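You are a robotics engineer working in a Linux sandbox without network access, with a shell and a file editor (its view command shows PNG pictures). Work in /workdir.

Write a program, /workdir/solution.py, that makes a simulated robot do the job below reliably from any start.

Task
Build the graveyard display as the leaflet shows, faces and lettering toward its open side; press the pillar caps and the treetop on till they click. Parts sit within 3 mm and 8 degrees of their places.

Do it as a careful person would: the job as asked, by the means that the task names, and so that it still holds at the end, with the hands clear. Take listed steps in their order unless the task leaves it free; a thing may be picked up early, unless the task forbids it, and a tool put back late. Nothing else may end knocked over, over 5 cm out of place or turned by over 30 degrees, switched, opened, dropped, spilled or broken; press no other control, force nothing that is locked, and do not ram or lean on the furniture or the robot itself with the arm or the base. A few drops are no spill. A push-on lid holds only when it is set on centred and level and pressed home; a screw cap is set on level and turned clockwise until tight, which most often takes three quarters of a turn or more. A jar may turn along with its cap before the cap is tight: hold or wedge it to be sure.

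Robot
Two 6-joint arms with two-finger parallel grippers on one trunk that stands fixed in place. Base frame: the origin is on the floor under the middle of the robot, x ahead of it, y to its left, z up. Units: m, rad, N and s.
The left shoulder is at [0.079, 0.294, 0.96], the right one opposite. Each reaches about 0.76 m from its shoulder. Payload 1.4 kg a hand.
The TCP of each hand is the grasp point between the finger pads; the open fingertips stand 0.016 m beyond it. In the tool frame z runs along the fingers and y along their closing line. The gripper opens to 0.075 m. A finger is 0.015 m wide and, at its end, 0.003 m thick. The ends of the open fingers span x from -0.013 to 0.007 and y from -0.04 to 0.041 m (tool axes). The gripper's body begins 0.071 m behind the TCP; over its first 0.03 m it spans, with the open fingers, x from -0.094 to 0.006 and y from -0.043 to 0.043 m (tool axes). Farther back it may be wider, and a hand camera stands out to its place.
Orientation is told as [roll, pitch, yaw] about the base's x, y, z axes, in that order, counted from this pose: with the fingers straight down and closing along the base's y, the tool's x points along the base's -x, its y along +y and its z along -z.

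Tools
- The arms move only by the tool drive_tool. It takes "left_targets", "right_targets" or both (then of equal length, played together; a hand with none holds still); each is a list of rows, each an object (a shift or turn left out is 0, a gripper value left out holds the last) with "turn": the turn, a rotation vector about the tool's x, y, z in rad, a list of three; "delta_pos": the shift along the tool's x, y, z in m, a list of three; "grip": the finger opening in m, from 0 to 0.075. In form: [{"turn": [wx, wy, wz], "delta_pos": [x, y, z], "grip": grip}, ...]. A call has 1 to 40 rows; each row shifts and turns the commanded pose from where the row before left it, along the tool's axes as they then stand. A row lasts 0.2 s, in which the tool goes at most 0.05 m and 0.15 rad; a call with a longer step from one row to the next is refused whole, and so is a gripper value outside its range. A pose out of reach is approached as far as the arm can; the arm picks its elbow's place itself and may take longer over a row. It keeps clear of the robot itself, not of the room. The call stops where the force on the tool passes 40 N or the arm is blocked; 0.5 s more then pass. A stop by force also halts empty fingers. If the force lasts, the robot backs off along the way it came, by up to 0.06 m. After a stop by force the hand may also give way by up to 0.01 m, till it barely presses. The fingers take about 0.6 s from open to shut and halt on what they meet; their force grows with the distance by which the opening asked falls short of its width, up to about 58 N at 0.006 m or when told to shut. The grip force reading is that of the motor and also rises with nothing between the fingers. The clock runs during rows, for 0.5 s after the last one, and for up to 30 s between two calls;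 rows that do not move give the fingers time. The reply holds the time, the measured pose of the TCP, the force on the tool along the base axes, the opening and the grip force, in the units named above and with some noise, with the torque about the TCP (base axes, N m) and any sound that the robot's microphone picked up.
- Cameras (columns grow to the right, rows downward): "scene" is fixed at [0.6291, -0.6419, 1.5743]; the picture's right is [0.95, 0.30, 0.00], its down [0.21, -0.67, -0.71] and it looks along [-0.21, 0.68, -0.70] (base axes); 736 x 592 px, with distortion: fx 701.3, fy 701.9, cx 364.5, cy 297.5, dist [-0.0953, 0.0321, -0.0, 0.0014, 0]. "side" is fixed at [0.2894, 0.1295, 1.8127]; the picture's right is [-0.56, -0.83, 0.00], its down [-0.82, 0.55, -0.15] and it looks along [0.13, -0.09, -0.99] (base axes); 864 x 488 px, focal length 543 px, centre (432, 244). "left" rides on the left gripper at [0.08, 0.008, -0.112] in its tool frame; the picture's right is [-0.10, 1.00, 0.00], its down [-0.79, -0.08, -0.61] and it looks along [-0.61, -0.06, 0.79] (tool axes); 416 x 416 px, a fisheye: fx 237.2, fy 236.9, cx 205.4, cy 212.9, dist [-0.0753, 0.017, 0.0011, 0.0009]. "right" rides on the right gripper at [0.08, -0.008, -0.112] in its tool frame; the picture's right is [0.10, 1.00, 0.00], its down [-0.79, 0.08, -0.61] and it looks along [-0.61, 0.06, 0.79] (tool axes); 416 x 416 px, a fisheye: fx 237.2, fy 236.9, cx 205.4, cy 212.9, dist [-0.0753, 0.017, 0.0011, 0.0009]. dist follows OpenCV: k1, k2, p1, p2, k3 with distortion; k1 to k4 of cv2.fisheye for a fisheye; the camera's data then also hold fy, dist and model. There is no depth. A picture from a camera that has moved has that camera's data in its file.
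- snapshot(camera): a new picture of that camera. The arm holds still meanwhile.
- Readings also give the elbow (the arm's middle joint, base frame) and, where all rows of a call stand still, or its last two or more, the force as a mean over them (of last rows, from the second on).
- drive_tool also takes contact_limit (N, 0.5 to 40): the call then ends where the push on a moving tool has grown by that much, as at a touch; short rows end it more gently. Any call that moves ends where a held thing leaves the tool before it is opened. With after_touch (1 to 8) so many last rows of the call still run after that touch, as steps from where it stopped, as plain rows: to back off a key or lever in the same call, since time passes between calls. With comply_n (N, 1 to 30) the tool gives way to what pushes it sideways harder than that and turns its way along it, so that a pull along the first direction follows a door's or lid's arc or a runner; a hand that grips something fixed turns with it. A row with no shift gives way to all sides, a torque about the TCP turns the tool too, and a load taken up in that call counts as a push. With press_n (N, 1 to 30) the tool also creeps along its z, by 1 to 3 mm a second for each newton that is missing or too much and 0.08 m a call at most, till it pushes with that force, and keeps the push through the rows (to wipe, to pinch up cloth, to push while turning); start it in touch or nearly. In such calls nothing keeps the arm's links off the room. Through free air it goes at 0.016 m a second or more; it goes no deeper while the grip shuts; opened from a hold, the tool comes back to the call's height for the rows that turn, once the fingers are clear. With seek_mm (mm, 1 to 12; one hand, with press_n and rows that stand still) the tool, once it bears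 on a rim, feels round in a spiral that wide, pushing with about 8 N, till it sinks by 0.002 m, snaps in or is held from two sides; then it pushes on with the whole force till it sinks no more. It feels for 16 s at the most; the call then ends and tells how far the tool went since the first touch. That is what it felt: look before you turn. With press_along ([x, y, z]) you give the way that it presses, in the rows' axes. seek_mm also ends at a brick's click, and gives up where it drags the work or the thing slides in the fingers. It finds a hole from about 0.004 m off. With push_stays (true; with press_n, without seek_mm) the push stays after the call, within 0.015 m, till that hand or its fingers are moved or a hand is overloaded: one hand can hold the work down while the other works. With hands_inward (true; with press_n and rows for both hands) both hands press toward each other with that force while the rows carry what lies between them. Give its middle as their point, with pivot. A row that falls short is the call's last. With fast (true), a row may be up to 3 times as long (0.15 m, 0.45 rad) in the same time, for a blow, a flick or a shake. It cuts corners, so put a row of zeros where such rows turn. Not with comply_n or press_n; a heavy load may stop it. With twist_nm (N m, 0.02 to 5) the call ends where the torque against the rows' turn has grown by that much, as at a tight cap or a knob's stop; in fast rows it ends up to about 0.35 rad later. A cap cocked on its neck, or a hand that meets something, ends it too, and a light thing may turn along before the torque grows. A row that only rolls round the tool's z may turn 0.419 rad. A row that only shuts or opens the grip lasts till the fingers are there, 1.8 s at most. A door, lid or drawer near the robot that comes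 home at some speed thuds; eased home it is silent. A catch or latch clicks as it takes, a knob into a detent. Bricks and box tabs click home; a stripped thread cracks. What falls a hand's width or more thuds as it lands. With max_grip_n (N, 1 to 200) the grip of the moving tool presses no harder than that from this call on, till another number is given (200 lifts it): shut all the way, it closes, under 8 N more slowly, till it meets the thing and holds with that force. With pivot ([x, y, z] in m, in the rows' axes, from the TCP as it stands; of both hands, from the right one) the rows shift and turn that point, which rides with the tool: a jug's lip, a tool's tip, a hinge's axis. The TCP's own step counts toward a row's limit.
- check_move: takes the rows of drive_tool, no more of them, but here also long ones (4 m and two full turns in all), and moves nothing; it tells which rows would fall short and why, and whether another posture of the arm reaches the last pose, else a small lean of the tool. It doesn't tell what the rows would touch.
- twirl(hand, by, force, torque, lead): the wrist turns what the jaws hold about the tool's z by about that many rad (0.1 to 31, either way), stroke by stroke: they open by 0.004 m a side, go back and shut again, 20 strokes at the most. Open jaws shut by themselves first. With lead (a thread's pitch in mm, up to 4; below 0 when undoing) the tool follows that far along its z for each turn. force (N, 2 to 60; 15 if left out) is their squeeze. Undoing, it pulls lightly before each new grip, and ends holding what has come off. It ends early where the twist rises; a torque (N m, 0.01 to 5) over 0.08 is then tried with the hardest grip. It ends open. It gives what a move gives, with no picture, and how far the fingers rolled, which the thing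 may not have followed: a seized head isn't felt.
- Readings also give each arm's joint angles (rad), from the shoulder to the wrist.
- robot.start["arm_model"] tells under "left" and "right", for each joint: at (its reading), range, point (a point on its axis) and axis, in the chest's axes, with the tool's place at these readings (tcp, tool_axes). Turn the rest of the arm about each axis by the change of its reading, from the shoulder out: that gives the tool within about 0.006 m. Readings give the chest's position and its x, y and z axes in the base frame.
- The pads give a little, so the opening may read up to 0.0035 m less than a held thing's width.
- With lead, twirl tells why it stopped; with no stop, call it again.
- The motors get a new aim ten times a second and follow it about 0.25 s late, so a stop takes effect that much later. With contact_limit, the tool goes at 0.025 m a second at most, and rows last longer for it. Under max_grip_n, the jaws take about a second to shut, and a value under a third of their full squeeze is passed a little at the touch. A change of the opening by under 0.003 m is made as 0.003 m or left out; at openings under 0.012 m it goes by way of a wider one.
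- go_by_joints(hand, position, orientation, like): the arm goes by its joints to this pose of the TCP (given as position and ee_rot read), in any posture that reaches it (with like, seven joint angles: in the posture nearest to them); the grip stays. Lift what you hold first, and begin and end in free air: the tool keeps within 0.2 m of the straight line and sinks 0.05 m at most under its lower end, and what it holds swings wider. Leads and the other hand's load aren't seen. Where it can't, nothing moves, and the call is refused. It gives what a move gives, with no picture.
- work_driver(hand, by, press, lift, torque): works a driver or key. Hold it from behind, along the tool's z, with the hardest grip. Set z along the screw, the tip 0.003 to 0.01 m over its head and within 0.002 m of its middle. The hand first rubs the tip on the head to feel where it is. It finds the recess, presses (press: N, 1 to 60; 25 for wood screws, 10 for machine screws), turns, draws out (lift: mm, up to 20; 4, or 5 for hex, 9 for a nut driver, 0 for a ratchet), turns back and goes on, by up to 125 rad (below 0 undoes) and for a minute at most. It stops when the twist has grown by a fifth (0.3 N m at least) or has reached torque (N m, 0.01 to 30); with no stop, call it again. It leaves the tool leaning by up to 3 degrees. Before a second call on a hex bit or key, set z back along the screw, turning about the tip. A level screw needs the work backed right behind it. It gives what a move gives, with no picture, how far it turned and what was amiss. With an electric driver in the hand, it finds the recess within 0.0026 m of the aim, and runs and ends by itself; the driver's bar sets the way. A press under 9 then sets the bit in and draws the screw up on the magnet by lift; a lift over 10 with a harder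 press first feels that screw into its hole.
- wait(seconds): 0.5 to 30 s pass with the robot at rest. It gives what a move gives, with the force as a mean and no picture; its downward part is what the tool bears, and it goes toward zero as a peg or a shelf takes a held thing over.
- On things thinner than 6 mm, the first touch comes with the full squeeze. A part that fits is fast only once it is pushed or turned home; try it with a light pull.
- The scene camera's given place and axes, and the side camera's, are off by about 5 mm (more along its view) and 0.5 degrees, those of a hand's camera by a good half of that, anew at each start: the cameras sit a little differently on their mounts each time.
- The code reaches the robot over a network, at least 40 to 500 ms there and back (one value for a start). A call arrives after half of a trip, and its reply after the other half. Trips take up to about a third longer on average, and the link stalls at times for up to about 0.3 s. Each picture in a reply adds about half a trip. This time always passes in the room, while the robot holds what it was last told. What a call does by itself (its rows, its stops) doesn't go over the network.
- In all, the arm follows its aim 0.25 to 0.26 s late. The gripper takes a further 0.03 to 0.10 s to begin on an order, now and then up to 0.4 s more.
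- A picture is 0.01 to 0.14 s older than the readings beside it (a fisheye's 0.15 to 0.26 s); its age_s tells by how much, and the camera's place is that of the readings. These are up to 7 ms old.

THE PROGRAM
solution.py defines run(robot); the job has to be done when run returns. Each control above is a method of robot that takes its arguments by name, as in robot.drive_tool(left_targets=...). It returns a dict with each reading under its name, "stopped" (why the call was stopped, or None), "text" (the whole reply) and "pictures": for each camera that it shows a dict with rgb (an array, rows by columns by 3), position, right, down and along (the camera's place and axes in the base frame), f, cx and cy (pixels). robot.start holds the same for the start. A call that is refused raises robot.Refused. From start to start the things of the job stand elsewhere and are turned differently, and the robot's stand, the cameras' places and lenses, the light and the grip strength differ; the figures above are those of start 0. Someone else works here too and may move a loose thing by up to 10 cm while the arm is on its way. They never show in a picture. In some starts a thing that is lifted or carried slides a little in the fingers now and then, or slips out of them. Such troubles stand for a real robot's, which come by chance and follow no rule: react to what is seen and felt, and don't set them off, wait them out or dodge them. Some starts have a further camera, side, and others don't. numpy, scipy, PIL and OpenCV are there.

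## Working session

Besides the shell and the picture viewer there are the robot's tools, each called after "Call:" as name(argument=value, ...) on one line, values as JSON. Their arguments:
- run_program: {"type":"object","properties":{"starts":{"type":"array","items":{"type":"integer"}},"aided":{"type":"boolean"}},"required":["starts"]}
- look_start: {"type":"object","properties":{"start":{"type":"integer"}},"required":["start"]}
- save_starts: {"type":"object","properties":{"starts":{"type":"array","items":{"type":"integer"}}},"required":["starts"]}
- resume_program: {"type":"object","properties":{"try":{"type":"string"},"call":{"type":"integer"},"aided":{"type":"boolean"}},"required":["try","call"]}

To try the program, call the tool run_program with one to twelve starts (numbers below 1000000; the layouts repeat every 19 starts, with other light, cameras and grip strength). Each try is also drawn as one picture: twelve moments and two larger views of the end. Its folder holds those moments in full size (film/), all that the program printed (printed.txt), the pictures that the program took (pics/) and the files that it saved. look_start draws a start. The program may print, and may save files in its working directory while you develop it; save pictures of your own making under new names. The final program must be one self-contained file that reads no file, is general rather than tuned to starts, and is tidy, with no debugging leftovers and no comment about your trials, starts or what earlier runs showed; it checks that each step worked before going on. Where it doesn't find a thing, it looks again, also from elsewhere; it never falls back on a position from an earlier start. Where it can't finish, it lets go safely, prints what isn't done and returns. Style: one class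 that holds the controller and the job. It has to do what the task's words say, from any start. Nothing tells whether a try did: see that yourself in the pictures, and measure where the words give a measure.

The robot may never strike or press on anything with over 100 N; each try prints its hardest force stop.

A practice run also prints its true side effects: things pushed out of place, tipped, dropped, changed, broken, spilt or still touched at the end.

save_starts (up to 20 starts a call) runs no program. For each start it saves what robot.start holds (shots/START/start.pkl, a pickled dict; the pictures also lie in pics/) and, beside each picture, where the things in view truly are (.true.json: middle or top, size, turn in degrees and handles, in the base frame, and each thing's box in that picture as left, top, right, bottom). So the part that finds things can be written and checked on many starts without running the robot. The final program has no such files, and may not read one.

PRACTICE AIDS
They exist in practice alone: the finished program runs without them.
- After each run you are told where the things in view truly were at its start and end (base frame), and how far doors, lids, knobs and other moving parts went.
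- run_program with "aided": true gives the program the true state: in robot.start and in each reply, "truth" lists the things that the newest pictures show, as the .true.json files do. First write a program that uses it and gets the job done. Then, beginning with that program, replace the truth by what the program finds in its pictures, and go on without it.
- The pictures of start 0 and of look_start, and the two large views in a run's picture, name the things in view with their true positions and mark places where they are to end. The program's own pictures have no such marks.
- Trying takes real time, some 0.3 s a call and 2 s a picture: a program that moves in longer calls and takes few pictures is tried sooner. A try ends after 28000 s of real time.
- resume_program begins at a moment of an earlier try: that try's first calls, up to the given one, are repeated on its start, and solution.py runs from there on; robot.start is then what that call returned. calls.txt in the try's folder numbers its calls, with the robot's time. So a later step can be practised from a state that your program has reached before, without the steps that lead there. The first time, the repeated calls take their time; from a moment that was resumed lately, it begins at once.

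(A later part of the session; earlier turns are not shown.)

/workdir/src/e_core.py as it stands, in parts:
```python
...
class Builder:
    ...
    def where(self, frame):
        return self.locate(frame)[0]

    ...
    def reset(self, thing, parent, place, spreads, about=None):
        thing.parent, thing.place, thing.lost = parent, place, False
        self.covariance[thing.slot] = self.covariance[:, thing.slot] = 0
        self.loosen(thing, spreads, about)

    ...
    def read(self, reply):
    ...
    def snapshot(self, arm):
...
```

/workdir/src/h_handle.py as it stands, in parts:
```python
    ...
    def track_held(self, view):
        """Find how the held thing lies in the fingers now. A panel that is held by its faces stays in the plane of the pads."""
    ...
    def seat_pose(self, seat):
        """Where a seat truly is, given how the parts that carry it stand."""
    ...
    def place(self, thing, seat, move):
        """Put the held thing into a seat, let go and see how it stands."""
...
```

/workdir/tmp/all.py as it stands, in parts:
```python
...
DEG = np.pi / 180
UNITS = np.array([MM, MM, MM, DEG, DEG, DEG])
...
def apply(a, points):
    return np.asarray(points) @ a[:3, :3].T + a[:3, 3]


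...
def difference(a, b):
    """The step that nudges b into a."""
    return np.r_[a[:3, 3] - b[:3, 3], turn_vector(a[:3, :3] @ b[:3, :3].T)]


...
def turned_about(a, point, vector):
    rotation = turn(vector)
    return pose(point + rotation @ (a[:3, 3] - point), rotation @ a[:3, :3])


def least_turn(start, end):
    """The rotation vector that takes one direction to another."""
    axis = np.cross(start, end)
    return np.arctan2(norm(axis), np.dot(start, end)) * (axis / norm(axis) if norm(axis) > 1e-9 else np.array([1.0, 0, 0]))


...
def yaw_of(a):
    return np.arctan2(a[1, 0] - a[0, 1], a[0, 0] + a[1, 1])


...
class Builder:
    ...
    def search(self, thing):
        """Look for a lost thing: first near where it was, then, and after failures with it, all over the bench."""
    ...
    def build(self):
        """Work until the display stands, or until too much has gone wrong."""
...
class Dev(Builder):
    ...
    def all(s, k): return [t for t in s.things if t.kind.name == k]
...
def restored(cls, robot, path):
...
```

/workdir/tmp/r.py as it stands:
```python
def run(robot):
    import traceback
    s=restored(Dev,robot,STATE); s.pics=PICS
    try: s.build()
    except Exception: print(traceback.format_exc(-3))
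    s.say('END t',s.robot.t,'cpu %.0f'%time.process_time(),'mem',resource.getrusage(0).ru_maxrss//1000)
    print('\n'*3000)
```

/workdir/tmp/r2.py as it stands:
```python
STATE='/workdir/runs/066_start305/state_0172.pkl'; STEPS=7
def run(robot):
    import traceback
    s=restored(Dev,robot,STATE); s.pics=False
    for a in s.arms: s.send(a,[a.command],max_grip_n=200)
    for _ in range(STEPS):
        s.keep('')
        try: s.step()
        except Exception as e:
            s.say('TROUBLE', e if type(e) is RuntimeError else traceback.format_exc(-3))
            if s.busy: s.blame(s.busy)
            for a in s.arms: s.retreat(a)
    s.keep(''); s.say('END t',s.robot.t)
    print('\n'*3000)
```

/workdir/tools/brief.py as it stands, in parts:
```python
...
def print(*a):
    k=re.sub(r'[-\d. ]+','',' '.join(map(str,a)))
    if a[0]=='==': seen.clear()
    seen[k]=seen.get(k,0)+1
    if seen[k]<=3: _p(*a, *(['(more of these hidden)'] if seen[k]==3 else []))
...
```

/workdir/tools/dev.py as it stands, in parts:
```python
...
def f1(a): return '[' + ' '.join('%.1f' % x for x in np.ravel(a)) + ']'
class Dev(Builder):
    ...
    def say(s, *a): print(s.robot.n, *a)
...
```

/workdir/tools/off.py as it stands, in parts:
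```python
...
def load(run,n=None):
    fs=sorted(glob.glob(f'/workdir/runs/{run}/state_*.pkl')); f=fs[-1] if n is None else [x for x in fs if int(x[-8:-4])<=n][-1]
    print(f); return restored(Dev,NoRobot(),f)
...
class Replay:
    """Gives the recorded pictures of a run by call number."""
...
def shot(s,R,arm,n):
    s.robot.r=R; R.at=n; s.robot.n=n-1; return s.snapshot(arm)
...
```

View /workdir/tmp/a.png

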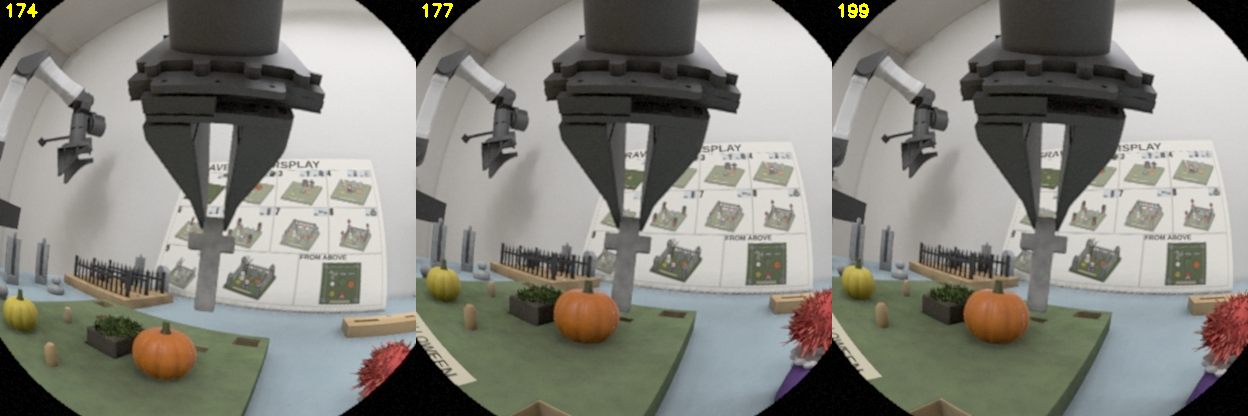

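```bash
cd /workdir && cat tools/res.sh tools/mk.sh; cat tools/dev.py | cut -c1-260; cat tmp/main.py; ls runs/087_start1014/state_* | head -14 | tr '\n' ' '
```

```text
#!/bin/bash
# res.sh RUN CALL [pics]
cd /workdir; (printf "STATE='/workdir/runs/$1/state_%04d.pkl'; PICS=${3:-False}\n" $2; cat tmp/r.py) > tmp/r2.py; ls runs/$1/state_$(printf %04d $2).pkl && tools/mk.sh tmp/r2.py
#!/bin/bash
cd /workdir; (echo "import os; os.environ['OPENBLAS_NUM_THREADS']='1'"; cat src/[a-y]_*.py tools/dev.py $1) > /workdir/solution.py; python -m pyflakes solution.py 2>/dev/null | grep -i undefined; python -c "import ast;ast.parse(open('/workdir/solution.py').read())"


# ======================= dev harness
import pickle, os, time, resource
np.set_printoptions(precision=2, suppress=True, linewidth=200)
T0, LIMIT = time.time(), 4500
D6 = np.array([1e3] * 3 + [1 / DEG] * 3)
def extra(r): return [l for l in r['text'].split('\n') if not (l.startswith(('left_', 'right_', 'chest', 't:', 'drive_tool t', 'wait t', 'go_by_joints t', 'stops so far')) or 'joints allow' in l)]
def show(im, s=4, g=0.7):
    im = (255 * (np.clip(im, 0, 255) / 255.) ** g).astype(np.uint8)[::-1, ::-1, ::-1]
    return cv2.resize(im, None, fx=s, fy=s, interpolation=cv2.INTER_CUBIC if s >= 1 else cv2.INTER_AREA)
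def trio(v, c, s=3):
    b = c.box; return np.hstack([show(v.image[b[1]:b[3], b[0]:b[2]], s), show(c.painting, s), show(128 + 3 * c.error * v.usable[b[1]:b[3], b[0]:b[2], None], s, 1)])
class Tap:
    def __init__(s, robot): s.r = robot; s.start = robot.start; s.Refused = robot.Refused; s.n = 0; s.truth = robot.start.get('truth'); s.t = 0; s.pic = None
    def __getattr__(s, name):
        f = getattr(s.r, name)
        def g(**k):
            r = f(**k); s.n += 1; s.t = r.get('t', s.t)
            if r.get('truth'): s.truth = r['truth']
            if name == 'snapshot': s.pic = r['pictures'][k['camera']]
            return r
        return g
NAMES = {'plinth': 'plinth', 'yellow': 'yellow pumpkin', 'orange': 'orange pumpkin', 'mound': 'mound', 'cross': 'cross', 'headstone': 'headstone', 'doll': 'doll', 'ghost': 'ghost', 'trunk': 'trunk', 'pillar': 'pillar', 'fence': 'fence'}
def truths(T):
    T = T['things'] if isinstance(T, dict) else T
    return [([v for k, v in NAMES.items() if k in t['name']][0], pose([*t['centre'][:2], t['centre'][2] - t['size'][2] / 2], rot_z(t['yaw'] * DEG))) for t in T]
MIDS = {'yellow pumpkin': (0, 0, .012), 'orange pumpkin': (0, 0, .0145), 'doll': (0, -.0025, .0225), 'ghost': (0, 0, .0195)}
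def f1(a): return '[' + ' '.join('%.1f' % x for x in np.ravel(a)) + ']'
class Dev(Builder):
    pics = True
    def __init__(s, robot): Builder.__init__(s, Tap(robot))
    def follow(s, arm, path, rest=0, free=True, **o):
        a0, c0 = arm.angles.copy(), arm.command.copy(); s.sent = []
        r = Builder.follow(s, arm, path, rest, free, **o)
        with open('moves.pkl', 'ab') as f: pickle.dump(dict(n=s.robot.n, side=arm.side, a0=a0, c0=c0, path=np.array(path), sent=np.array(s.sent), a1=arm.angles.copy(), c1=arm.command.copy(), rest=rest, free=free, lags=arm.lags.copy(), force=arm.force, held=boo
        s.sent = []
        return r
    def send(s, arm, commands, grip=None, **o): s.sent = getattr(s, 'sent', []) + list(commands); return Builder.send(s, arm, commands, grip, **o)
    def put(s, k, T, sp): t = [t for t in s.all(k) if t.lost][0]; s.reset(t, None, T, sp); t.faced = True; return t
    def from_truth(s):
        for k, T in truths(s.robot.truth):
            T[2, 3] = TABLE + (.004 if k in ('fence', 'cross', 'trunk') else 0)
            if k == 'doll': T = T @ pose((0, .0025, 0))
            s.put(k, T, [2, 2, .1, .06, .06, 1] if k != 'plinth' else [1, 1, .01, .01, .01, .6])
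        f = s.all('fence'); P = np.mean([t.place for t in f], 0); P = pose([*P[:2, 3], TABLE], f[0].place[:3, :3] @ rot_z(np.pi * (f[0].place[1, 0] > 0))); s.put('rack', P, [2, 2, .1, .06, .06, 1])
        s.put('stand', P @ pose((.3885, .003, 0)), [2, 2, .1, .06, .06, 1]); s.put('leaflet', P @ pose((.19, .105, 0)), [1] * 6)
    def all(s, k): return [t for t in s.things if t.kind.name == k]
    def say(s, *a): print(s.robot.n, *a)
    def bearing(s, arm, p): d = np.asarray(p)[:2] - arm_root(arm.side)[:2, 3]; return np.arctan2(d[1], d[0])

    def note(s, what, *a):
        if what == 'track':
            v, t, f = a
            s.say(' ', t.kind.name, f'q{f.misfit:.2f} s{f.surprise:.1f} b{f.backing:.2f}' if f else 'none', s.err(t), *(['held', f1(t.place[:3, 3] * 1e3)] if t is v.arm.held else []))
            if f and s.pics: b = f.copy.box; cv2.imwrite(f'{s.robot.n:03d}_{t.kind.name.split()[0]}.png', trio(v, f.copy, min(3, 300 / max(b[2] - b[0], b[3] - b[1]))))
        elif what == 'reply':
            e = extra(a[0])
            if e or a[0]['stopped']: s.say('  !', a[0]['stopped'], e)
        elif what == 'lag':
            if a[1] > 25: s.say('  lag', f1(a[0] * 1e3), 's%.0f' % a[1])
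        elif what == 'opinion': s.say('  opinion', a[0].kind.name, f'q{a[1].misfit:.2f} s{a[1].surprise:.1f} b{a[1].backing:.2f}', f1(a[2]))
        elif what == 'gap': s.say('GAP', a[0].kind.name, f1(s.where(a[0])[:3, 3] * 1e3), f'{a[1]:.0f}/{a[2]:.0f}')
        elif what == 'landed': s.say('  landed', f1(a[0] * D6), f1(a[1].force))
        elif what == 'grip': s.say(f'  grip {a[0].gap*1e3:.1f} of {a[1].width*1e3:.1f}, {a[0].squeeze} N')
        elif what in ('try', 'down', 'hover'): s.say(' ', what, f1(a[0] * 1e3 - [0, 0, a[2].depth * 1e3 * (what != 'down')]), 'aside', f1(a[1][:2] * 1e3), 'F', a[3].force[2])
        elif what == 'placed':
            d = difference(s.relate(s.plinth, a[0])[0], a[1].place) * D6; d[5] = wrap(d[5], 360 / a[0].kind.turns); s.say('PLACED', a[1].name, f1(d), *a[2:])
        elif what == 'found': s.say('FOUND', a[0].kind.name, f1(s.where(a[0])[:3, 3] * 1e3), 'up', f1(s.where(a[0])[2, :3]), 'yaw %.0f' % (yaw_of(s.where(a[0])) / DEG), f1(a[1]), s.err(a[0]))
        elif what == 'sized':
            t, gs, vs = a; gs = sorted(gs, key=lambda g: g.cost); out = []
            for g in gs:
                if all(norm(g.place[:3, 2] - o.place[:3, 2]) > .5 or t.kind.turns == 1 and norm(g.place[:3, 0] - o.place[:3, 0]) > .9 for o in out): out.append(g)
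            s.say('SIZED', t.kind.name, len(vs), 'views', len(gs), 'was %.0f' % (lean_of(s.where(t)) / DEG), ' | '.join('%.0f@%.0f c%.0f%s' % (lean_of(g.place) / DEG, np.arctan2(g.place[1, 2], g.place[0, 2]) / DEG, g.cost, '?' * (g.spreads[2] == 2)) for g in o
            T = s.robot.truth; T = T['things'] if isinstance(T, dict) else T or []; c = apply(gs[0].place, t.shape.middle)
            T = sorted([x for x in T if t.kind.name.split()[0] in x['name']], key=lambda x: norm(x['centre'] - c))
            if T: s.say('SIZEDTRUE', t.kind.name, 'tilt', T[0].get('tilt'), 'yaw', T[0]['yaw'], 'mine %.0f' % (yaw_of(gs[0].place) / DEG), f1((c - T[0]['centre']) * 1e3))
            ims = []
            for v in vs:
                b = Record(shape=t.shape, place=inverse(v.pose) @ gs[0].place); b.prior = (b.place, np.linalg.inv(np.diag((np.array([2, 2, 2, .1, .1, .1]) * UNITS) ** 2))); b.roughness = lambda p: model_spread(t, p)
                u = to_pixels(v.lens, apply(b.place, t.shape.middle)).astype(int); r = int(t.shape.radius * 237 / norm(b.place[:3, 3])) + 6
                box = (max(u[0] - r, 0), max(u[1] - r, 0), min(u[0] + r, 416), min(u[1] + r, 416)); c = match(v, [b] + s.backdrop(v, box, [t]), box, [1, 0, 0])
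                ims.append(np.vstack([cv2.resize(show(x, 1), (130, 130), interpolation=cv2.INTER_CUBIC) for x in (v.image[box[1]:box[3], box[0]:box[2]], c.painting)]))
            cv2.imwrite(f'sized_{s.robot.n:04d}_{t.kind.name.split()[0]}.png', np.hstack(ims + [0 * ims[0]] * (3 - len(ims))))
            pickle.dump([(v.arm.name, v.pose, v.image.astype(np.uint8), v.hand.place, v.usable, v.from_rack) for v in vs], open(f'sized_{s.robot.n:04d}.pkl', 'wb'))
        elif what == 'plan':
            t, name, m = a
            s.say(f'PLAN t{s.robot.t:.0f} cpu{time.process_time():.0f}', name + ('' if t.kind.name in name else ':' + t.kind.name), f1(s.where(t)[:2, 3] * 1e3), *([m.arm.name, f'cost {m.cost:.1f} DUMP {f1(m.tool[:3,3]*1e3)}' if not hasattr(m, 'grasp') else f'c
        elif what == 'keep':
            s.keep(a[0])
            if time.time() - T0 > LIMIT: raise KeyboardInterrupt
        elif what == 'trouble': s.say('TROUBLE', a[0] if type(a[0]) is RuntimeError else 'BUG ' + __import__('traceback').format_exc(-4))
        else: s.say(what.upper() if what in ('trouble', 'drag', 'faced', 'audit') else '  ' + what, *[f1(x) if isinstance(x, np.ndarray) else '%.2f' % x if isinstance(x, float) else x for x in a])
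    def err(s, t):
        T = s.robot.truth; T = T['things'] if isinstance(T, dict) else T or []
        C = [np.array(x['centre']) for x in T if t.kind.name.split()[0] in x['name']]; P = [np.array(x['centre']) for x in T if 'plinth' in x['name']]
        if P: s.true_plinth = P[0]
        if not C or not hasattr(s, 'true_plinth') or t is s.plinth: return ''
        c = apply(s.where(t), MIDS.get(t.kind.name, t.shape.middle)) - apply(s.where(s.plinth), [0, 0, .0135]) + s.true_plinth + [0, 0, .0005]
        return 'err' + f1((c - min(C, key=lambda x: norm(x - c))) * 1e3)
    def keep(s, tag):
        shared = {id(s.robot): ('robot', 0), **{id(k): ('kind', n) for n, k in KINDS.items()}, **{id(k.shape): ('shape', n) for n, k in KINDS.items()}, **{id(a.lens): ('lens', a.name) for a in s.arms}}
        with open(f'state_{s.robot.n:04d}.pkl', 'wb') as f:
            P = pickle.Pickler(f); P.persistent_id = lambda o: shared.get(id(o)); P.dump((s.robot.n, s.__dict__))
def restored(cls, robot, path):
    s = cls.__new__(cls); U = pickle.Unpickler(open(path, 'rb')); run = os.path.dirname(path); tap = Tap(robot); L = {}
    def load(k):
        if k[0] == 'lens':
            if k[1] not in L: L[k[1]] = make_lens(pickle.load(open(run + '/lenses.pkl', 'rb'))[k[1]])
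            return L[k[1]]
        return tap if k[0] == 'robot' else KINDS[k[1]] if k[0] == 'kind' else KINDS[k[1]].shape
    U.persistent_load = load; tap.n, d = U.load(); s.doubtful = False; s.balks = []; s.__dict__.update(d)
    for t in s.things: t.sized = getattr(t, 'sized', True)
    for a in s.arms: a.overstretched = False
    for a in s.arms:
        if not hasattr(a, 'aim'): a.lags, a.doubt, a.surprise = LAG_MEANS.copy(), np.diag(np.r_[np.zeros(6), LAG_SPREADS] ** 2), 0; s.rebase(a, a.command, 4)
    if robot.start.get('t'): __import__('shutil').copy(run + '/lenses.pkl', 'lenses.pkl')
    return s
def begin(robot):
    pickle.dump({c: robot.start['pictures'][c] for c in ('left', 'right')}, open('lenses.pkl', 'wb')); return Dev(robot)
def run(robot):
    import traceback
    s=begin(robot); s.pics=False
    try: s.build()
    except BaseException: print(traceback.format_exc(-3))
    s.say('END t',s.robot.t,'cpu %.0f'%time.process_time(),'real %.0f'%(time.time()-T0),'mem',resource.getrusage(0).ru_maxrss//1000)
    print('\n'*3000)
runs/087_start1014/state_0000.pkl runs/087_start1014/state_0036.pkl runs/087_start1014/state_0049.pkl runs/087_start1014/state_0065.pkl runs/087_start1014/state_0079.pkl runs/087_start1014/state_0092.pkl runs/087_start1014/state_0101.pkl runs/087_start1014/state_0121.pkl runs/087_start1014/state_0142.pkl runs/087_start1014/state_0162.pkl runs/087_start1014/state_0172.pkl runs/087_start1014/state_0242.pkl runs/087_start1014/state_0249.pkl runs/087_start1014/state_0256.pkl 
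```

```bash
cd /workdir && cat tmp/r.py; cat > tmp/e50.py <<'E'
STATE='/workdir/runs/087_start1014/state_0172.pkl'
class P(Dev):
    def note(s, what, *a):
        Dev.note(s, what, *a)
        if what in ('try','hover'):
            arm=a[3]; t=arm.held; r=s.robot.r.snapshot(camera=arm.name); T=r['truth']; T=T['things'] if isinstance(T,dict) else T
            c=[x for x in T if 'cross' in x['name']]; p=[x for x in T if 'plinth' in x['name']]
            if c and p:
                s.say('TRUE',{k:c[0][k] for k in c[0] if k not in('box','name')},'plinth',p[0]['centre'],p[0]['yaw'])
                W=s.where(t); s.say('MINE',f1(apply(W,(0,0,.029))*1e3),'up',f1(W[:3,2]/DEG),'yaw %.1f'%(yaw_of(W)/DEG),'plinth',f1(s.where(s.plinth)[:3,3]*1e3),'%.1f'%(yaw_of(s.where(s.plinth))/DEG),'seat',f1(s.seat_pose(a[2])[:3,3]*1e3),'cam',f1((s.where(arm)@arm.camera.place)[:3,3]*1e3))
            s.count=getattr(s,'count',0)+(what=='try')
            if s.count>=2: raise KeyboardInterrupt
def run(robot):
    import traceback
    s=restored(P,robot,STATE); s.pics=False
    try: s.build()
    except BaseException: print(traceback.format_exc(-1))
    print('\n'*3000)
E
tools/mk.sh tmp/e50.py; sed -n 33,40p src/b_things.py; sed -n 180,188p src/b_things.py
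```

```text
def run(robot):
    import traceback
    s=restored(Dev,robot,STATE); s.pics=PICS
    try: s.build()
    except Exception: print(traceback.format_exc(-3))
    s.say('END t',s.robot.t,'cpu %.0f'%time.process_time(),'mem',resource.getrusage(0).ru_maxrss//1000)
    print('\n'*3000)
def cross_shape():
    return model([solid(block(0, 0, 12, 8, 0, 57.5), "stone"), solid(block(0, 0, 28, 8, 37, 46), "stone")])


def trunk_shape():
    return model([solid(lathe([(7.6, 0), (7.6, 13.6), (6, 61.4)], sides=14), "bark"),
                  solid(lathe([(2.8, 60), (2.8, 68.3), (0.8, 71)], sides=10), "bark")])

    make_kind("orange pumpkin", pumpkin_shape("orange", (8, 12.3, 14.7, 14.6, 12, 5), 23.5, 28.8), ROUND,
              upright_pinches([11], None, 30), PUMPKIN_RESTS, 44, rough=0.4),
    make_kind("mound", mound_shape(), 2, upright_pinches([10, 19.5], 0, 24) + upright_pinches([10, 19.5], 90, 32),
              [X, Y, -Z], 20, rough=0.3),
    make_kind("cross", cross_shape(), 2, upright_pinches([26, 41, 51], 90, 8) + upright_pinches([26, 53], 0, 12)
              + [((0, y, 41.5), 0, 28) for y in (0, -3, 3)], [Y], tips=[((0, 0, 53.5), 0, 12), ((0, 0, 53.5), 90, 8)]),
    make_kind("headstone", headstone_shape(), 1, upright_pinches([28, 42], 90, 10) + upright_pinches([22], 0, 30)
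              + [((0, y, 34), 0, 30) for y in (0, -3, 3)],
              [X, -X, Y, -Y], face=[([(x, -5, z) for x in np.arange(-9, 10, 1.5) for z in (38.5, 41, 43.5)],
```

Call:
resume_program(try="087_start1014", call=172, aided=true)

```text
start 1014: the program ran to its end; ended at 468 s after 21 calls; force stops 0; side effects: yard cross is still touched; picture: runs/090_start1014/film.png
truly, at the start (base frame, m): display plinth middle [0.609, 0.001, 0.753], turned -40.0 degrees; stone pillar middle [0.35, 0.056, 0.772], turned 129.0 degrees; stone pillar middle [0.537, 0.31, 0.772], turned -75.0 degrees; stone pillar middle [0.496, -0.08, 0.772], turned -39.0 degrees; stone pillar middle [0.377, 0.106, 0.772], turned 14.0 degrees; fence panel middle [0.516, 0.17, 0.766], turned -45.0 degrees; fence panel middle [0.489, 0.143, 0.766], turned -45.0 degrees; fence panel middle [0.462, 0.116, 0.766], turned -45.0 degrees; headstone middle [0.564, 0.166, 0.767], turned 112.0 degrees; stone cross middle [0.771, -0.135, 0.773], turned -45.0 degrees; tree trunk middle [0.81, -0.173, 0.78], turned -45.0 degrees; moss mound middle [0.427, -0.088, 0.753], turned -79.0 degrees; orange model pumpkin middle [0.559, -0.238, 0.755], turned 52.0 degrees; yellow model pumpkin middle [0.621, -0.224, 0.752], turned 99.0 degrees; model ghost middle [0.448, 0.022, 0.76], turned 160.0 degrees; tiny doll middle [0.581, -0.189, 0.762], turned 88.0 degrees
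truly, at the end (base frame, m): display plinth middle [0.487, -0.082, 0.753], turned -41.0 degrees; stone pillar middle [0.35, 0.056, 0.772], turned 129.0 degrees; stone pillar middle [0.537, 0.31, 0.772], turned -75.0 degrees; stone pillar middle [0.289, 0.056, 0.772], turned -30.0 degrees; stone pillar middle [0.377, 0.106, 0.772], turned 14.0 degrees; fence panel middle [0.516, 0.17, 0.766], turned -45.0 degrees; fence panel middle [0.489, 0.143, 0.766], turned -45.0 degrees; fence panel middle [0.462, 0.116, 0.766], turned -45.0 degrees; headstone middle [0.564, 0.166, 0.767], turned 112.0 degrees; stone cross middle [0.545, -0.081, 0.785], turned -19.0 degrees; tree trunk middle [0.81, -0.173, 0.78], turned -45.0 degrees; moss mound middle [0.493, -0.082, 0.757], turned 139.0 degrees; orange model pumpkin middle [0.514, -0.114, 0.771], turned -93.0 degrees; yellow model pumpkin middle [0.432, -0.09, 0.768], turned 138.0 degrees; model ghost middle [0.328, 0.099, 0.76], turned 1.0 degrees; tiny doll middle [0.581, -0.189, 0.762], turned 88.0 degrees
```

```bash
cd /workdir && grep -v '^$' runs/090_start1014/printed.txt | sed 's/  */ /g' | cut -c1-260
```

```text
172 PLAN t0 cpu1 cross [777.2 -141.2] right cost 6.9 to cross tilts 69 65 w12 z54 lean False
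174 plinth q0.12 s2.7 b0.68 
174 cross q0.23 s3.5 b1.00 err[1.8 2.7 -0.1] held [54.5 0.6 32.0]
176 hover [-3.3 0.0 5.4] aside [0.0 0.0] F 0.26
176 TRUE {'centre': [0.539, -0.083, 0.791], 'size': [0.028, 0.008, 0.058], 'yaw': -21.0, 'tilt': 7, 'foot_top_z': [0.761, 0.82]} plinth [0.487, -0.082, 0.753] -41.0
176 MINE [541.5 -83.3 790.4] up [0.6 0.0 57.3] yaw -41.5 plinth [487.9 -84.3 740.0] -41.2 seat [544.5 -83.3 744.0] cam [494.2 -220.5 799.4]
177 cross q0.20 s3.1 b1.00 err[1.7 2.1 -0.9] held [54.3 0.3 32.8]
179 hover [2.1 0.2 1.8] aside [0.0 0.0] F 0.4
179 TRUE {'centre': [0.545, -0.083, 0.787], 'size': [0.028, 0.008, 0.058], 'yaw': -20.0, 'tilt': 7, 'foot_top_z': [0.758, 0.817]} plinth [0.487, -0.082, 0.753] -41.0
179 MINE [546.7 -83.2 786.8] up [0.2 -0.0 57.3] yaw -41.5 plinth [487.9 -84.3 740.0] -41.2 seat [544.5 -83.3 744.0] cam [502.7 -221.5 795.3]
182 hover [0.9 -0.9 1.4] aside [0.0 0.0] F 0.1
182 TRUE {'centre': [0.543, -0.084, 0.787], 'size': [0.028, 0.008, 0.058], 'yaw': -20.0, 'tilt': 7, 'foot_top_z': [0.758, 0.816]} plinth [0.487, -0.082, 0.753] -41.0
182 MINE [545.4 -84.2 786.4] up [-0.1 0.1 57.3] yaw -41.5 plinth [487.9 -84.3 740.0] -41.2 seat [544.5 -83.3 744.0] cam [501.1 -222.6 794.9]
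183 try [4.0 1.5 -0.6] aside [0.0 0.0] F 3.3
183 TRUE {'centre': [0.547, -0.082, 0.785], 'size': [0.028, 0.008, 0.058], 'yaw': -19.0, 'tilt': 6, 'foot_top_z': [0.756, 0.814]} plinth [0.487, -0.082, 0.753] -41.0
183 MINE [548.2 -82.0 784.4] up [-0.8 -0.3 57.3] yaw -41.0 plinth [487.9 -84.3 740.0] -41.2 seat [544.5 -83.3 744.0] cam [505.2 -220.7 791.5]
186 hover [1.1 1.4 1.5] aside [0.0 0.2] F -0.4
186 TRUE {'centre': [0.544, -0.081, 0.787], 'size': [0.028, 0.008, 0.058], 'yaw': -20.0, 'tilt': 7, 'foot_top_z': [0.758, 0.816]} plinth [0.487, -0.082, 0.753] -41.0
186 MINE [545.7 -81.9 786.5] up [0.2 0.1 57.3] yaw -41.2 plinth [487.9 -84.3 740.0] -41.2 seat [544.5 -83.3 744.0] cam [502.2 -220.4 795.1]
187 try [2.9 2.0 -0.9] aside [0.0 0.2] F 1.5
187 TRUE {'centre': [0.545, -0.081, 0.785], 'size': [0.028, 0.008, 0.058], 'yaw': -19.0, 'tilt': 6, 'foot_top_z': [0.756, 0.814]} plinth [0.487, -0.082, 0.753] -41.0
187 MINE [547.1 -81.6 784.1] up [-0.5 -0.5 57.3] yaw -40.8 plinth [487.9 -84.3 740.0] -41.2 seat [544.5 -83.3 744.0] cam [504.5 -220.5 790.8]
Traceback (most recent call last):
 File "solution.py", line 3351, in note
 if s.count>=2: raise KeyboardInterrupt
 ^^^^^^^^^^^^^^^^^^^^^^^
KeyboardInterrupt
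```

```bash
cd /workdir && cat tools/off.py | cut -c1-220; cat > tmp/t401.py <<'E'
exec(open('/workdir/tools/off.py').read())
for run,n in (('087_start1014',172),):
    s=load(run,n); a=s.arms[1]; t=a.held
    print(t.place.round(3)); print('rot about tool', np.degrees(np.arcsin(t.place[1,:3])))
    print(np.sqrt(np.diag(s.covariance[t.slot,t.slot]))/UNITS)
    print((s.where(a)).round(3)); print(s.where(t).round(3), yaw_of(s.where(t))/DEG)
    s=load(run,162); t=s.all('cross')[0]; print(s.where(t).round(3), yaw_of(s.where(t))/DEG)
E
python tmp/t401.py; sed -n 300,456p src/e_core.py
```

```text
# offline: exec(open('tools/off.py').read()); s=load('034_start1')
import os,glob,sys
os.environ['OPENBLAS_NUM_THREADS']='1'
exec(compile(''.join(open(f).read() for f in sorted(glob.glob('/workdir/src/[a-y]_*.py'))+['/workdir/tools/dev.py']),'/workdir/tmp/all.py','exec'))
open('/workdir/tmp/all.py','w').write(''.join(open(f).read() for f in sorted(glob.glob('/workdir/src/[a-y]_*.py'))+['/workdir/tools/dev.py']))
class NoRobot:
    start={}
    class Refused(Exception): pass
def load(run,n=None):
    fs=sorted(glob.glob(f'/workdir/runs/{run}/state_*.pkl')); f=fs[-1] if n is None else [x for x in fs if int(x[-8:-4])<=n][-1]
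    print(f); return restored(Dev,NoRobot(),f)
import json
class Replay:
    """Gives the recorded pictures of a run by call number."""
    start={}
    class Refused(Exception): pass
    def __init__(s,run):
        d='/workdir/runs/'+run; snaps=[int(l.split()[0]) for l in open(d+'/calls.txt') if 'snapshot' in l]
        fs=[f for f in sorted(glob.glob(d+'/pics/*.png'),key=lambda f:int(f.split('/')[-1].split('_')[0]) if f.split('/')[-1][0].isdigit() else 0) if '/000_' not in f and '_end' not in f]
        s.files=dict(zip(snaps[-len(fs):],fs)); s.at=0
    def snapshot(s,camera):
        f=s.files[s.at]; p=json.load(open(f[:-4]+'.json')); p['rgb']=cv2.imread(f)[...,::-1]; s.last=p
        if 'centre' in p: p['cx'],p['cy']=p['centre']
        return {'pictures':{camera:p}}
def shot(s,R,arm,n):
    s.robot.r=R; R.at=n; s.robot.n=n-1; return s.snapshot(arm)
def shot2(s,R,n):
    R.at=n; name='left' if 'left' in R.files[n] else 'right'; arm=s.arms[name=='right']; p=R.snapshot(name)['pictures'][name]
    arm.position=(inverse(arm_root(arm.side)) @ given_pose(p) @ inverse(CAMERA_MOUNTS[arm.side]))[:3,3]; arm.gap=.075; arm.way=np.zeros(6); s.wander(arm,.3); return shot(s,R,arm,n)
def true_of(st,word):
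    T=json.load(open(glob.glob(f'/workdir/shots/{st}/pics/*scene.true.json')[0])); T=T['things'] if isinstance(T,dict) else T
    return [t for t in T if word in t['name']]
/workdir/runs/087_start1014/state_0172.pkl
[[ 0.12 -0.4  -0.91  0.05]
 [-0.96 -0.29 -0.    0.  ]
 [-0.26  0.87 -0.41  0.03]
 [ 0.    0.    0.    1.  ]]
rot about tool [-73.08 -16.92  -0.24]
[0.82 0.43 1.85 1.08 0.97 0.63]
[[-0.22 -0.6   0.77  0.77]
 [-0.29  0.8   0.53 -0.14]
 [-0.93 -0.11 -0.35  0.85]
 [ 0.    0.    0.    1.  ]]
[[ 0.34  0.93 -0.11  0.78]
 [-0.94  0.35  0.05 -0.14]
 [ 0.08  0.09  0.99  0.79]
 [ 0.    0.    0.    1.  ]] -69.82954783956987
/workdir/runs/087_start1014/state_0162.pkl
[[ 0.71  0.71  0.    0.77]
 [-0.71  0.71  0.   -0.14]
 [ 0.    0.    1.    0.74]
 [ 0.    0.    0.    1.  ]] -45.039088406744376
        return Record(arm=arm, lens=lens, pose=camera, hand=Record(shape=hand_shape(arm.side, gap), place=tool, prior=None),
                      usable=lens.usable & (cv2.dilate((palm > 0).astype(np.uint8), np.ones((15, 15))) == 0))

    def scene(self, view, without=()):
        """The hand and all known bodies, in the camera's frame."""
        bodies = [(thing.shape, self.where(thing)) for thing in self.things if not thing.lost and thing not in without]
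        bodies += [(BEAM, np.eye(4))] + ([(OPEN_TABLE, np.eye(4))] if self.rack.lost else [(BENCH, self.where(self.rack))])
        return [view.hand] + [Record(shape=shape, place=inverse(view.pose) @ place) for shape, place in bodies]

    def study_hand(self, view):
        """Find how the camera sits on the hand from the fingers in its picture."""
        arm, place = view.arm, view.hand.place
        hand = Record(shape=view.hand.shape, place=place, prior=(place, np.diag(np.array([0.004] * 3 + [0.005] * 3) ** -2)),
                      roughness=lambda _: np.diag(np.array([0.5 * MM] * 3 + [0.003] * 3) ** 2))
        match(view, [hand], (40, 150, 390, 370), [5, 5, 4, 3, 2, 2, 1, 1, 0, 0, 0])
        self.fuse([sighting(arm.camera, arm, **vars(hand.evidence))])
        view.hand.place = inverse(arm.camera.place)

    def fit(self, view, thing):
        """Fit one thing's model to a view, starting from what the filter expects."""
        arm, lens = view.arm, view.lens
        expected, spread = self.foresee(arm.camera, thing)
        values, vectors = np.linalg.eigh(spread)
        steps, place = (vectors * np.sqrt(values)).T, expected
        doubt = max(np.abs(to_pixels(lens, apply(nudged(place, step), thing.shape.frame))
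                           - to_pixels(lens, apply(place, thing.shape.frame))).mean() for step in steps)
        if doubt > 3.5 and not (thing is arm.held and thing.kind.name == "fence"):
            steps = steps @ (both(view.pose[:3, :3]) @ lever(place[:3, :3] @ thing.shape.middle)).T
            place = inverse(view.pose) @ climb([view], thing.kind.dots, (view.pose @ place)[None], steps, self.chance, 90)[0]
            doubt = 2 + 0.05 * doubt
        box = pixel_box(lens, apply(place, thing.shape.frame), 8 + 4 * doubt)
        if box is None:
            return None
        riders = [other for other in self.things if other.parent is thing and not other.lost]
        body = Record(shape=model(thing.shape.solids + [part for other in riders for part in moved(other.shape.solids, other.place)]),
                      place=place, prior=(expected, np.linalg.inv(2 * spread)), roughness=lambda place: model_spread(thing, place))
        copy = match(view, [body] + self.backdrop(view, box, [thing] + riders), box,
                     [level for level in (6, 4, 4, 3, 2, 2, 1.5) if level < 2.5 * doubt] + [1, 0.5, 0, 0])
        mine = (copy.spread.get(1, 0) > 0.3) & view.usable[box[1]:box[3], box[0]:box[2]]
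        if mine.sum() < 30:
            return None
        found = sighting(arm.camera, thing, **vars(body.evidence))
        gain, covered, _ = support([view], thing.kind.dots, (view.pose @ body.place)[None])[:, 0]
        found.copy, found.backing = copy, 1.0 if thing is arm.held else gain / (covered + 1)
        found.misfit = float(np.mean(np.log1p(copy.misfit[mine] / 6)))
        found.surprise = self.surprise(found)
        return found

    def contest(self, view, thing, priors, levels):
        """Fit a thing to a view from each of several priors. Gives the bodies, with misfits that can be compared."""
        bodies = [Record(shape=thing.shape, place=prior[0], prior=prior, roughness=lambda place: model_spread(thing, place))
                  for prior in priors]
        box = pixel_box(view.lens, np.vstack([apply(body.place, thing.shape.frame) for body in bodies]), 6)
        backdrop, usable = self.backdrop(view, box, [thing]), view.usable[box[1]:box[3], box[0]:box[2]]
        for body in bodies:
            body.misfit = np.log1p(match(view, [body] + backdrop, box, levels).misfit[usable] / 6).sum()
        return bodies

    def backdrop(self, view, box, without):
        """The hand, and as one body all other known things that reach into a box of the view."""
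        solids = []
        for thing in self.things:
            if thing not in without and not thing.lost:
                seen = inverse(view.pose) @ self.where(thing)
                if pixel_box(view.lens, apply(seen, thing.shape.frame), 0, box):
                    solids += moved(thing.shape.solids, seen)
        return [view.hand] + ([Record(shape=model(solids), place=np.eye(4), prior=None)] if solids else [])

    def foresee(self, camera, thing):
        """The pose in which a camera should see a thing, and its spread."""
        expected, jacobian = self.relate(camera, thing)
        return expected, jacobian @ self.covariance @ jacobian.T + np.diag(np.array([0.3 * MM] * 3 + [0.003] * 3) ** 2)

    def surprise(self, found):
        """By how many spreads a sighting is off what the filter expects."""
        expected, spread = self.foresee(found.origin, found.frame)
        step = difference(found.place, expected)
        return float(np.sqrt(step @ np.linalg.solve(spread, step)))

    def unsettle(self, arm, found):
        """Put what is surprising in a sighting down to a passing flaw of the arm, so that it leaves no lasting mark."""
        wandering = arm.slot.start + np.arange(6)
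        for times in (1, 2, 4, 8, 16, 32):
            if self.surprise(found) > 4.5:
                self.covariance[wandering, wandering] += (times * FLAW_SPREADS[:6]) ** 2

    def track(self, view, thing, slack, about=None):
        """Update a thing's pose from a view, allowing for a move by the slack if need be. Tells whether it is there.

        A held thing keeps its pose if the slack only leads the fit astray."""
        view.pose = self.where(view.arm.camera)
        expect(view, self.scene(view, [thing] if thing in self.parts and thing.parent is None else self.parts + [thing]))
        found = first = self.fit(view, thing)
        known = self.covariance.copy()
        amiss = found and (found.misfit > 0.8 or found.surprise > 4.5 or found.backing < -0.1)
        if amiss or found and thing in self.parts and found.backing < 0.25 * thing.kind.vivid:
            self.loosen(thing, slack, about)
            found = self.fit(view, thing)
            if not amiss and not (found and found.backing > first.backing + 0.15):
                found, self.covariance = first, known.copy()
        if found and found.surprise > 5.5 and np.any(slack):
            self.loosen(thing, np.multiply(slack, found.surprise / 2), about)
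            found = self.fit(view, thing)
        self.note("track", view, thing, found)
        if thing is view.arm.held and first and first.misfit < 0.6 and (not found or found.misfit > first.misfit + 0.12):
            self.covariance = known
            return True
        riders = sum(other.parent is thing for other in self.parts)
        if not found or found.backing < -0.1 or found.misfit > (0.9 if found.surprise < 5.5 else 0.3 + 0.01 * riders):
            self.covariance = known
            return False
        self.unsettle(view.arm, found)
        self.fuse([found])
        view.pose = self.where(view.arm.camera)
        return True

    def in_sight(self, view, thing):
        """How many pixels of a thing the view should show, as last expected."""
        return 0 if thing.lost else support([view], thing.kind.dots, self.where(thing)[None])[1, 0]

    def in_plain_sight(self, view, thing):
        """Whether the view should show a fair part of a thing, not hidden by other parts."""
        expect(view, self.scene(view, [thing]))
        shown = self.in_sight(view, thing)
        expect(view, self.scene(view, self.parts))
        return shown > max(150, 0.6 * self.in_sight(view, thing))

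    def screened(self, view, thing, share=0.4):
        """Whether other things leave less than a share of what the hand leaves to be seen of a thing."""
        expect(view, [view.hand])
        unhindered = self.in_sight(view, thing)
        expect(view, self.scene(view, [thing]))
        return self.in_sight(view, thing) < share * unhindered

    def notice_gaps(self, view):
        """Count loose parts as lost, and the display as in doubt, if the view shows the bare ground in their places."""
        expect(view, self.scene(view, self.parts))
        for thing in self.parts:
            if not thing.lost and not thing.fast and thing.parent not in self.arms:
                gain, covered, _ = support([view], thing.kind.dots, self.where(thing)[None])[:, 0]
                if gain < -0.62 * covered - 15 and self.in_plain_sight(view, thing):
                    self.note("gap", thing, gain, covered)
                    if thing in self.seated.values():
                        self.doubtful = True
                    else:
                        self.lose(thing)

    def lose(self, thing):
        thing.lost, thing.faced, thing.fast, thing.searches, thing.signs = True, False, False, 0, np.zeros(len(FACE_SPINS))
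        self.unseat(thing)

    def unseat(self, thing):
        self.seated = {name: other for name, other in self.seated.items() if other is not thing}

    def note(self, *what):
        pass
```

```bash
cd /workdir && cat > tmp/t402.py <<'E'
import glob,re,collections
rows=[]
for d in sorted(glob.glob('/workdir/runs/0[5-8][0-9]_*')):
    if int(d.split('/')[-1][:3])<58: continue
    try: L=open(d+'/printed.txt').read().split('\n')
    except: continue
    cur=None; pick=None
    for l in L:
        l=re.sub(' +',' ',l); w=l.split()
        if len(w)<2: continue
        if w[1]=='PLAN':
            m=re.search(r'cpu\d+ (.*?) \[.*?\] (left|right) cost ([\d.]+) to (.*?) tilts (\d+) (\d+) (w\d+ z\S+) lean (\w+)',l)
            cur=None
            if m:
                k=[x for x in ('cross','headstone','doll','ghost','trunk','pillar','fence','cap','treetop','mound','pumpkin') if x in m[1]]
                cur=dict(run=d.split('/')[-1],call=w[0],kind=k[0],to=m[4],tilt=int(m[6]),n=0,fail=False,lean=m[8]=='True',wz=m[7],grip=None); rows.append(cur)
        elif cur and w[1]=='grip': cur['grip']=(float(w[2]),float(w[4][:-1]),float(w[5])); pick=cur
        elif cur and w[1]=='pull': cur['pull']=float(w[3])
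        elif cur and w[1]=='try': cur['n']+=1; pick and pick.update(total=pick.get('total',0)+1)
        elif cur and w[1]=='TROUBLE' and 'does not go in' in l: pick and pick.update(fail=True)
for r in rows:
    if r['lean'] and r['grip'] and r['kind']!='fence' and (r['kind'] in('cross','headstone','pillar','trunk','mound')) and not r['to'].startswith('['):
        print(r['run'][:3]+r['run'][9:],r['call'],r['kind'],r['tilt'],r['wz'],r['grip'],r.get('pull'),r.get('total'),r['fail'])
print('--- fails without lean')
for r in rows:
    if r['fail'] and not r['lean']: print(r['run'][:3]+r['run'][9:],r['call'],r['kind'],r['tilt'],r['wz'],r['grip'],r.get('total'))
print(collections.Counter(r['kind'] for r in rows if r['lean'] and r['grip']))
E
python tmp/t402.py
```

```text
058214 195 headstone 45 w10 z42 (9.4, 10.0, 29.8) None 14 True
058215 729 pillar 46 w18 z49 (17.6, 18.0, 15.0) None None False
058216 173 cross 68 w12 z53 (11.4, 12.0, 16.2) 11.2 None False
062216 175 cross 68 w12 z53 (11.9, 12.0, 15.5) 11.4 15 True
064235 152 cross 69 w12 z54 (11.3, 12.0, 16.7) 11.1 15 True
064235 430 trunk 76 w6 z64 (12.4, 5.6, 9.5) 12.4 None False
064241 104 mound 10 w24 z20 (23.7, 24.0, 14.9) None None False
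064254 151 cross 68 w12 z53 (11.9, 12.0, 16.1) 11.4 15 True
064254 427 trunk 76 w6 z64 (4.6, 5.6, 42.0) 5.1 None False
064273 154 cross 68 w12 z54 (11.8, 12.0, 15.3) 11.4 15 True
064273 400 trunk 76 w6 z65 (12.5, 5.6, 10.6) 12.5 None False
064292 158 cross 68 w12 z54 (11.9, 12.0, 17.1) 11.4 14 True
064292 443 trunk 76 w6 z64 (4.6, 5.6, 42.3) 4.8 None False
066309 214 headstone 48 w10 z42 (9.2, 10.0, 32.2) None 15 True
066311 155 cross 68 w12 z54 (11.7, 12.0, 17.4) 11.4 15 True
069328 187 headstone 43 w10 z42 (9.9, 10.0, 9.4) None 8 False
069330 149 cross 69 w12 z54 (11.5, 12.0, 15.8) None 15 True
07212 297 cross 57 w12 z53 (0.0, 12.0, 23.9) None None False
0725 298 headstone 45 w10 z42 (9.5, 10.0, 30.5) None None False
0871014 162 cross 68 w12 z54 (11.8, 12.0, 16.5) 11.5 14 True
0871033 151 cross 69 w12 z54 (11.5, 12.0, 17.7) 11.2 15 True
0871052 154 cross 68 w12 z54 (11.7, 12.0, 16.7) 11.3 15 True
0871071 177 cross 68 w12 z54 (12.5, 12.0, 8.3) 11.3 15 True
--- fails without lean
058214 721 treetop 48 w17 z4 (16.0, 17.0, 55.0) 13
058214 834 treetop 48 w17 z4 (15.8, 17.0, 54.5) 13
064235 240 cross 30 w28 z42 (27.5, 28.0, 50.4) 15
064237 293 trunk 40 w14 z54 (12.2, 14.0, 59.0) 15
064238 169 cross 50 w28 z41 (27.8, 28.0, 54.7) 15
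066309 779 treetop 48 w17 z6 (15.9, 17.0, 55.4) 14
066309 872 treetop 48 w17 z4 (15.9, 17.0, 55.0) 15
066309 990 treetop 51 w17 z6 (15.9, 17.0, 54.5) 13
0723 578 fence 20 w4 z39 (3.0, 4.0, 51.1) 1
0871013 365 trunk 40 w14 z54 (12.3, 14.0, 50.4) 15
0871014 650 pillar 40 w18 z49 (17.3, 18.0, 50.1) 15
Counter({'fence': 154, 'cross': 17, 'pillar': 12, 'headstone': 10, 'pumpkin': 8, 'treetop': 8, 'trunk': 6, 'mound': 4, 'doll': 4, 'cap': 4, 'ghost': 3})
```

```bash
cd /workdir && cat > tmp/t403.py <<'E'
exec(open('/workdir/tools/off.py').read())
os.chdir('/workdir/tmp/out')
import io,contextlib
for run,n in (('087_start1014',172),('087_start1033',161),('087_start1052',164),('087_start1071',188)):
    fs=[int(x[-8:-4]) for x in sorted(glob.glob(f'/workdir/runs/{run}/state_*.pkl'))]
    for m in fs:
        if not 140<m<200: continue
        with contextlib.redirect_stdout(io.StringIO()): s=load(run,m)
        a=s.arms[1]; t=a.held
        if t and t.kind.name=='cross': n=m; break
    print('==',run,n)
    R=Replay(run); est=t.place.copy()
    for askew in (5,1.5,0.7):
      for dp in (0,-6):
        with contextlib.redirect_stdout(io.StringIO()): s=load(run,n)
        s.pics=False; a=s.arms[1]; t=a.held
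        y=t.place[:3,0]*np.sign(t.place[1,0]); P=turned_about(t.place,a.pinch,least_turn(y,Y)); P=turned_about(P,a.pinch,Y*dp*DEG)
        s.reset(t,a,P,(1.5,.25,2.5,askew,4,askew),a.pinch)
        with contextlib.redirect_stdout(io.StringIO()) as o: v=shot(s,R,a,n); s.track_held(v)
        d=difference(t.place,est)/UNITS
        print(askew,dp,'skew',f1(np.degrees(np.arcsin(t.place[1,1:3]))),'vs est',f1(d),'sd',f1(np.sqrt(np.diag(s.covariance[t.slot,t.slot]))/UNITS),o.getvalue().split('cross')[-1][:20])
    print('est skew',f1(np.degrees(np.arcsin(est[1,1:3]))))
E
python tmp/t403.py
```

```text
== 087_start1014 172
5 0 skew [-16.8 -0.3] vs est [0.0 0.0 0.1 -0.1 -0.3 0.0] sd [0.8 0.4 1.7 1.1 1.0 0.7]  q0.17 s3.6 b1.00  h
5 -6 skew [-15.1 -1.1] vs est [0.0 0.2 0.5 -2.0 -1.5 0.0] sd [0.8 0.4 1.7 1.1 1.0 0.7]  q0.16 s3.5 b1.00  h
1.5 0 skew [-10.0 -0.9] vs est [0.6 0.3 -1.6 -6.6 1.6 -2.2] sd [1.0 0.4 2.4 1.0 1.1 0.7]  q0.11 s5.7 b1.00  h
1.5 -6 skew [-10.2 -1.2] vs est [0.8 0.3 -2.0 -6.5 1.3 -1.8] sd [1.0 0.4 2.4 1.0 1.0 0.7]  q0.12 s5.6 b1.00  h
0.7 0 skew [-0.5 -0.8] vs est [1.4 0.4 -4.0 -15.4 4.3 -5.7] sd [0.8 0.4 1.8 0.6 1.1 0.5]  q0.08 s2.4 b1.00  h
0.7 -6 skew [-0.9 -0.9] vs est [-0.2 0.5 0.6 -14.7 -1.7 -6.3] sd [0.8 0.4 1.8 0.6 1.2 0.5]  q0.09 s3.0 b1.00  h
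est skew [-16.9 -0.2]
== 087_start1033 163
5 0 skew [-14.6 0.2] vs est [0.2 0.0 -0.3 -0.3 -0.1 -0.0] sd [0.7 0.4 1.7 1.1 1.0 0.6]  q0.17 s3.2 b1.00  h
5 -6 skew [-12.7 -0.5] vs est [0.1 0.2 0.2 -2.3 -1.4 -0.2] sd [0.7 0.4 1.7 1.1 1.0 0.7]  q0.14 s3.1 b1.00  h
1.5 0 skew [-3.9 -0.6] vs est [0.8 0.5 -2.6 -10.5 2.7 -3.3] sd [0.7 0.4 1.7 1.0 1.0 0.6]  q0.08 s3.5 b1.00  h
1.5 -6 skew [-5.5 -0.7] vs est [0.7 0.4 -1.9 -9.0 1.1 -2.8] sd [0.8 0.4 2.0 1.0 1.0 0.7]  q0.09 s4.8 b1.00  h
0.7 0 skew [-0.1 -0.5] vs est [1.7 0.5 -5.1 -14.0 5.6 -4.5] sd [0.7 0.4 1.7 0.6 1.0 0.5]  q0.07 s1.7 b1.00  h
0.7 -6 skew [-0.8 -0.6] vs est [0.3 0.5 -0.9 -13.2 0.0 -4.8] sd [0.8 0.4 1.7 0.6 1.0 0.5]  q0.08 s2.8 b1.00  h
est skew [-14.8 0.3]
== 087_start1052 171
5 0 skew [-15.1 0.2] vs est [0.1 0.0 -0.1 -0.2 -0.3 0.1] sd [0.8 0.4 1.7 1.1 1.0 0.7]  q0.18 s3.3 b1.00  h
5 -6 skew [-13.2 -0.6] vs est [0.6 0.2 -0.8 -2.3 -0.2 -0.1] sd [0.8 0.4 1.7 1.1 1.0 0.8]  q0.15 s3.3 b1.00  h
1.5 0 skew [-8.3 -0.3] vs est [1.5 0.2 -3.5 -6.6 3.5 -2.2] sd [1.0 0.4 2.4 1.1 1.1 0.7]  q0.11 s4.8 b1.00  h
1.5 -6 skew [-7.5 -0.6] vs est [2.0 0.2 -4.7 -7.4 4.3 -2.3] sd [1.0 0.4 2.4 1.0 1.1 0.7]  q0.10 s4.4 b1.00  h
0.7 0 skew [-0.7 -0.4] vs est [1.8 0.4 -4.4 -13.7 5.0 -5.2] sd [0.8 0.4 1.8 0.6 1.1 0.5]  q0.07 s2.4 b1.00  h
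0.7 -6 skew [-0.9 -0.4] vs est [1.1 0.4 -2.4 -13.4 2.2 -5.4] sd [0.8 0.4 1.8 0.6 1.2 0.5]  q0.07 s3.3 b1.00  h
est skew [-15.3 0.4]
== 087_start1071 196
5 0 skew [-14.8 -2.2] vs est [0.2 0.1 -0.5 -0.6 0.3 -0.0] sd [0.7 0.4 1.7 1.2 1.0 0.7]  q0.14 s3.1 b1.00  h
5 -6 skew [-13.3 -3.0] vs est [0.5 0.3 -1.1 -2.3 0.3 0.2] sd [0.7 0.4 1.7 1.1 1.0 0.7]  q0.13 s3.2 b1.00  h
1.5 0 skew [-1.3 -1.6] vs est [2.6 -0.5 -8.4 -13.4 9.2 -4.4] sd [0.7 0.4 1.8 0.9 1.1 0.6]  q0.07 s2.9 b1.00  h
1.5 -6 skew [-2.7 -1.7] vs est [1.5 -0.4 -4.1 -11.9 4.0 -4.5] sd [0.7 0.4 1.8 0.9 1.1 0.6]  q0.07 s3.9 b1.00  h
0.7 0 skew [-0.3 -0.9] vs est [2.8 -1.0 -9.0 -14.2 9.7 -5.3] sd [0.7 0.4 1.8 0.6 1.1 0.5]  q0.08 s3.1 b1.00  h
0.7 -6 skew [-0.2 -1.0] vs est [2.5 -0.9 -7.5 -14.2 7.6 -5.6] sd [0.7 0.4 1.8 0.6 1.1 0.5]  q0.07 s3.9 b1.00  h
est skew [-15.4 -2.1]
```

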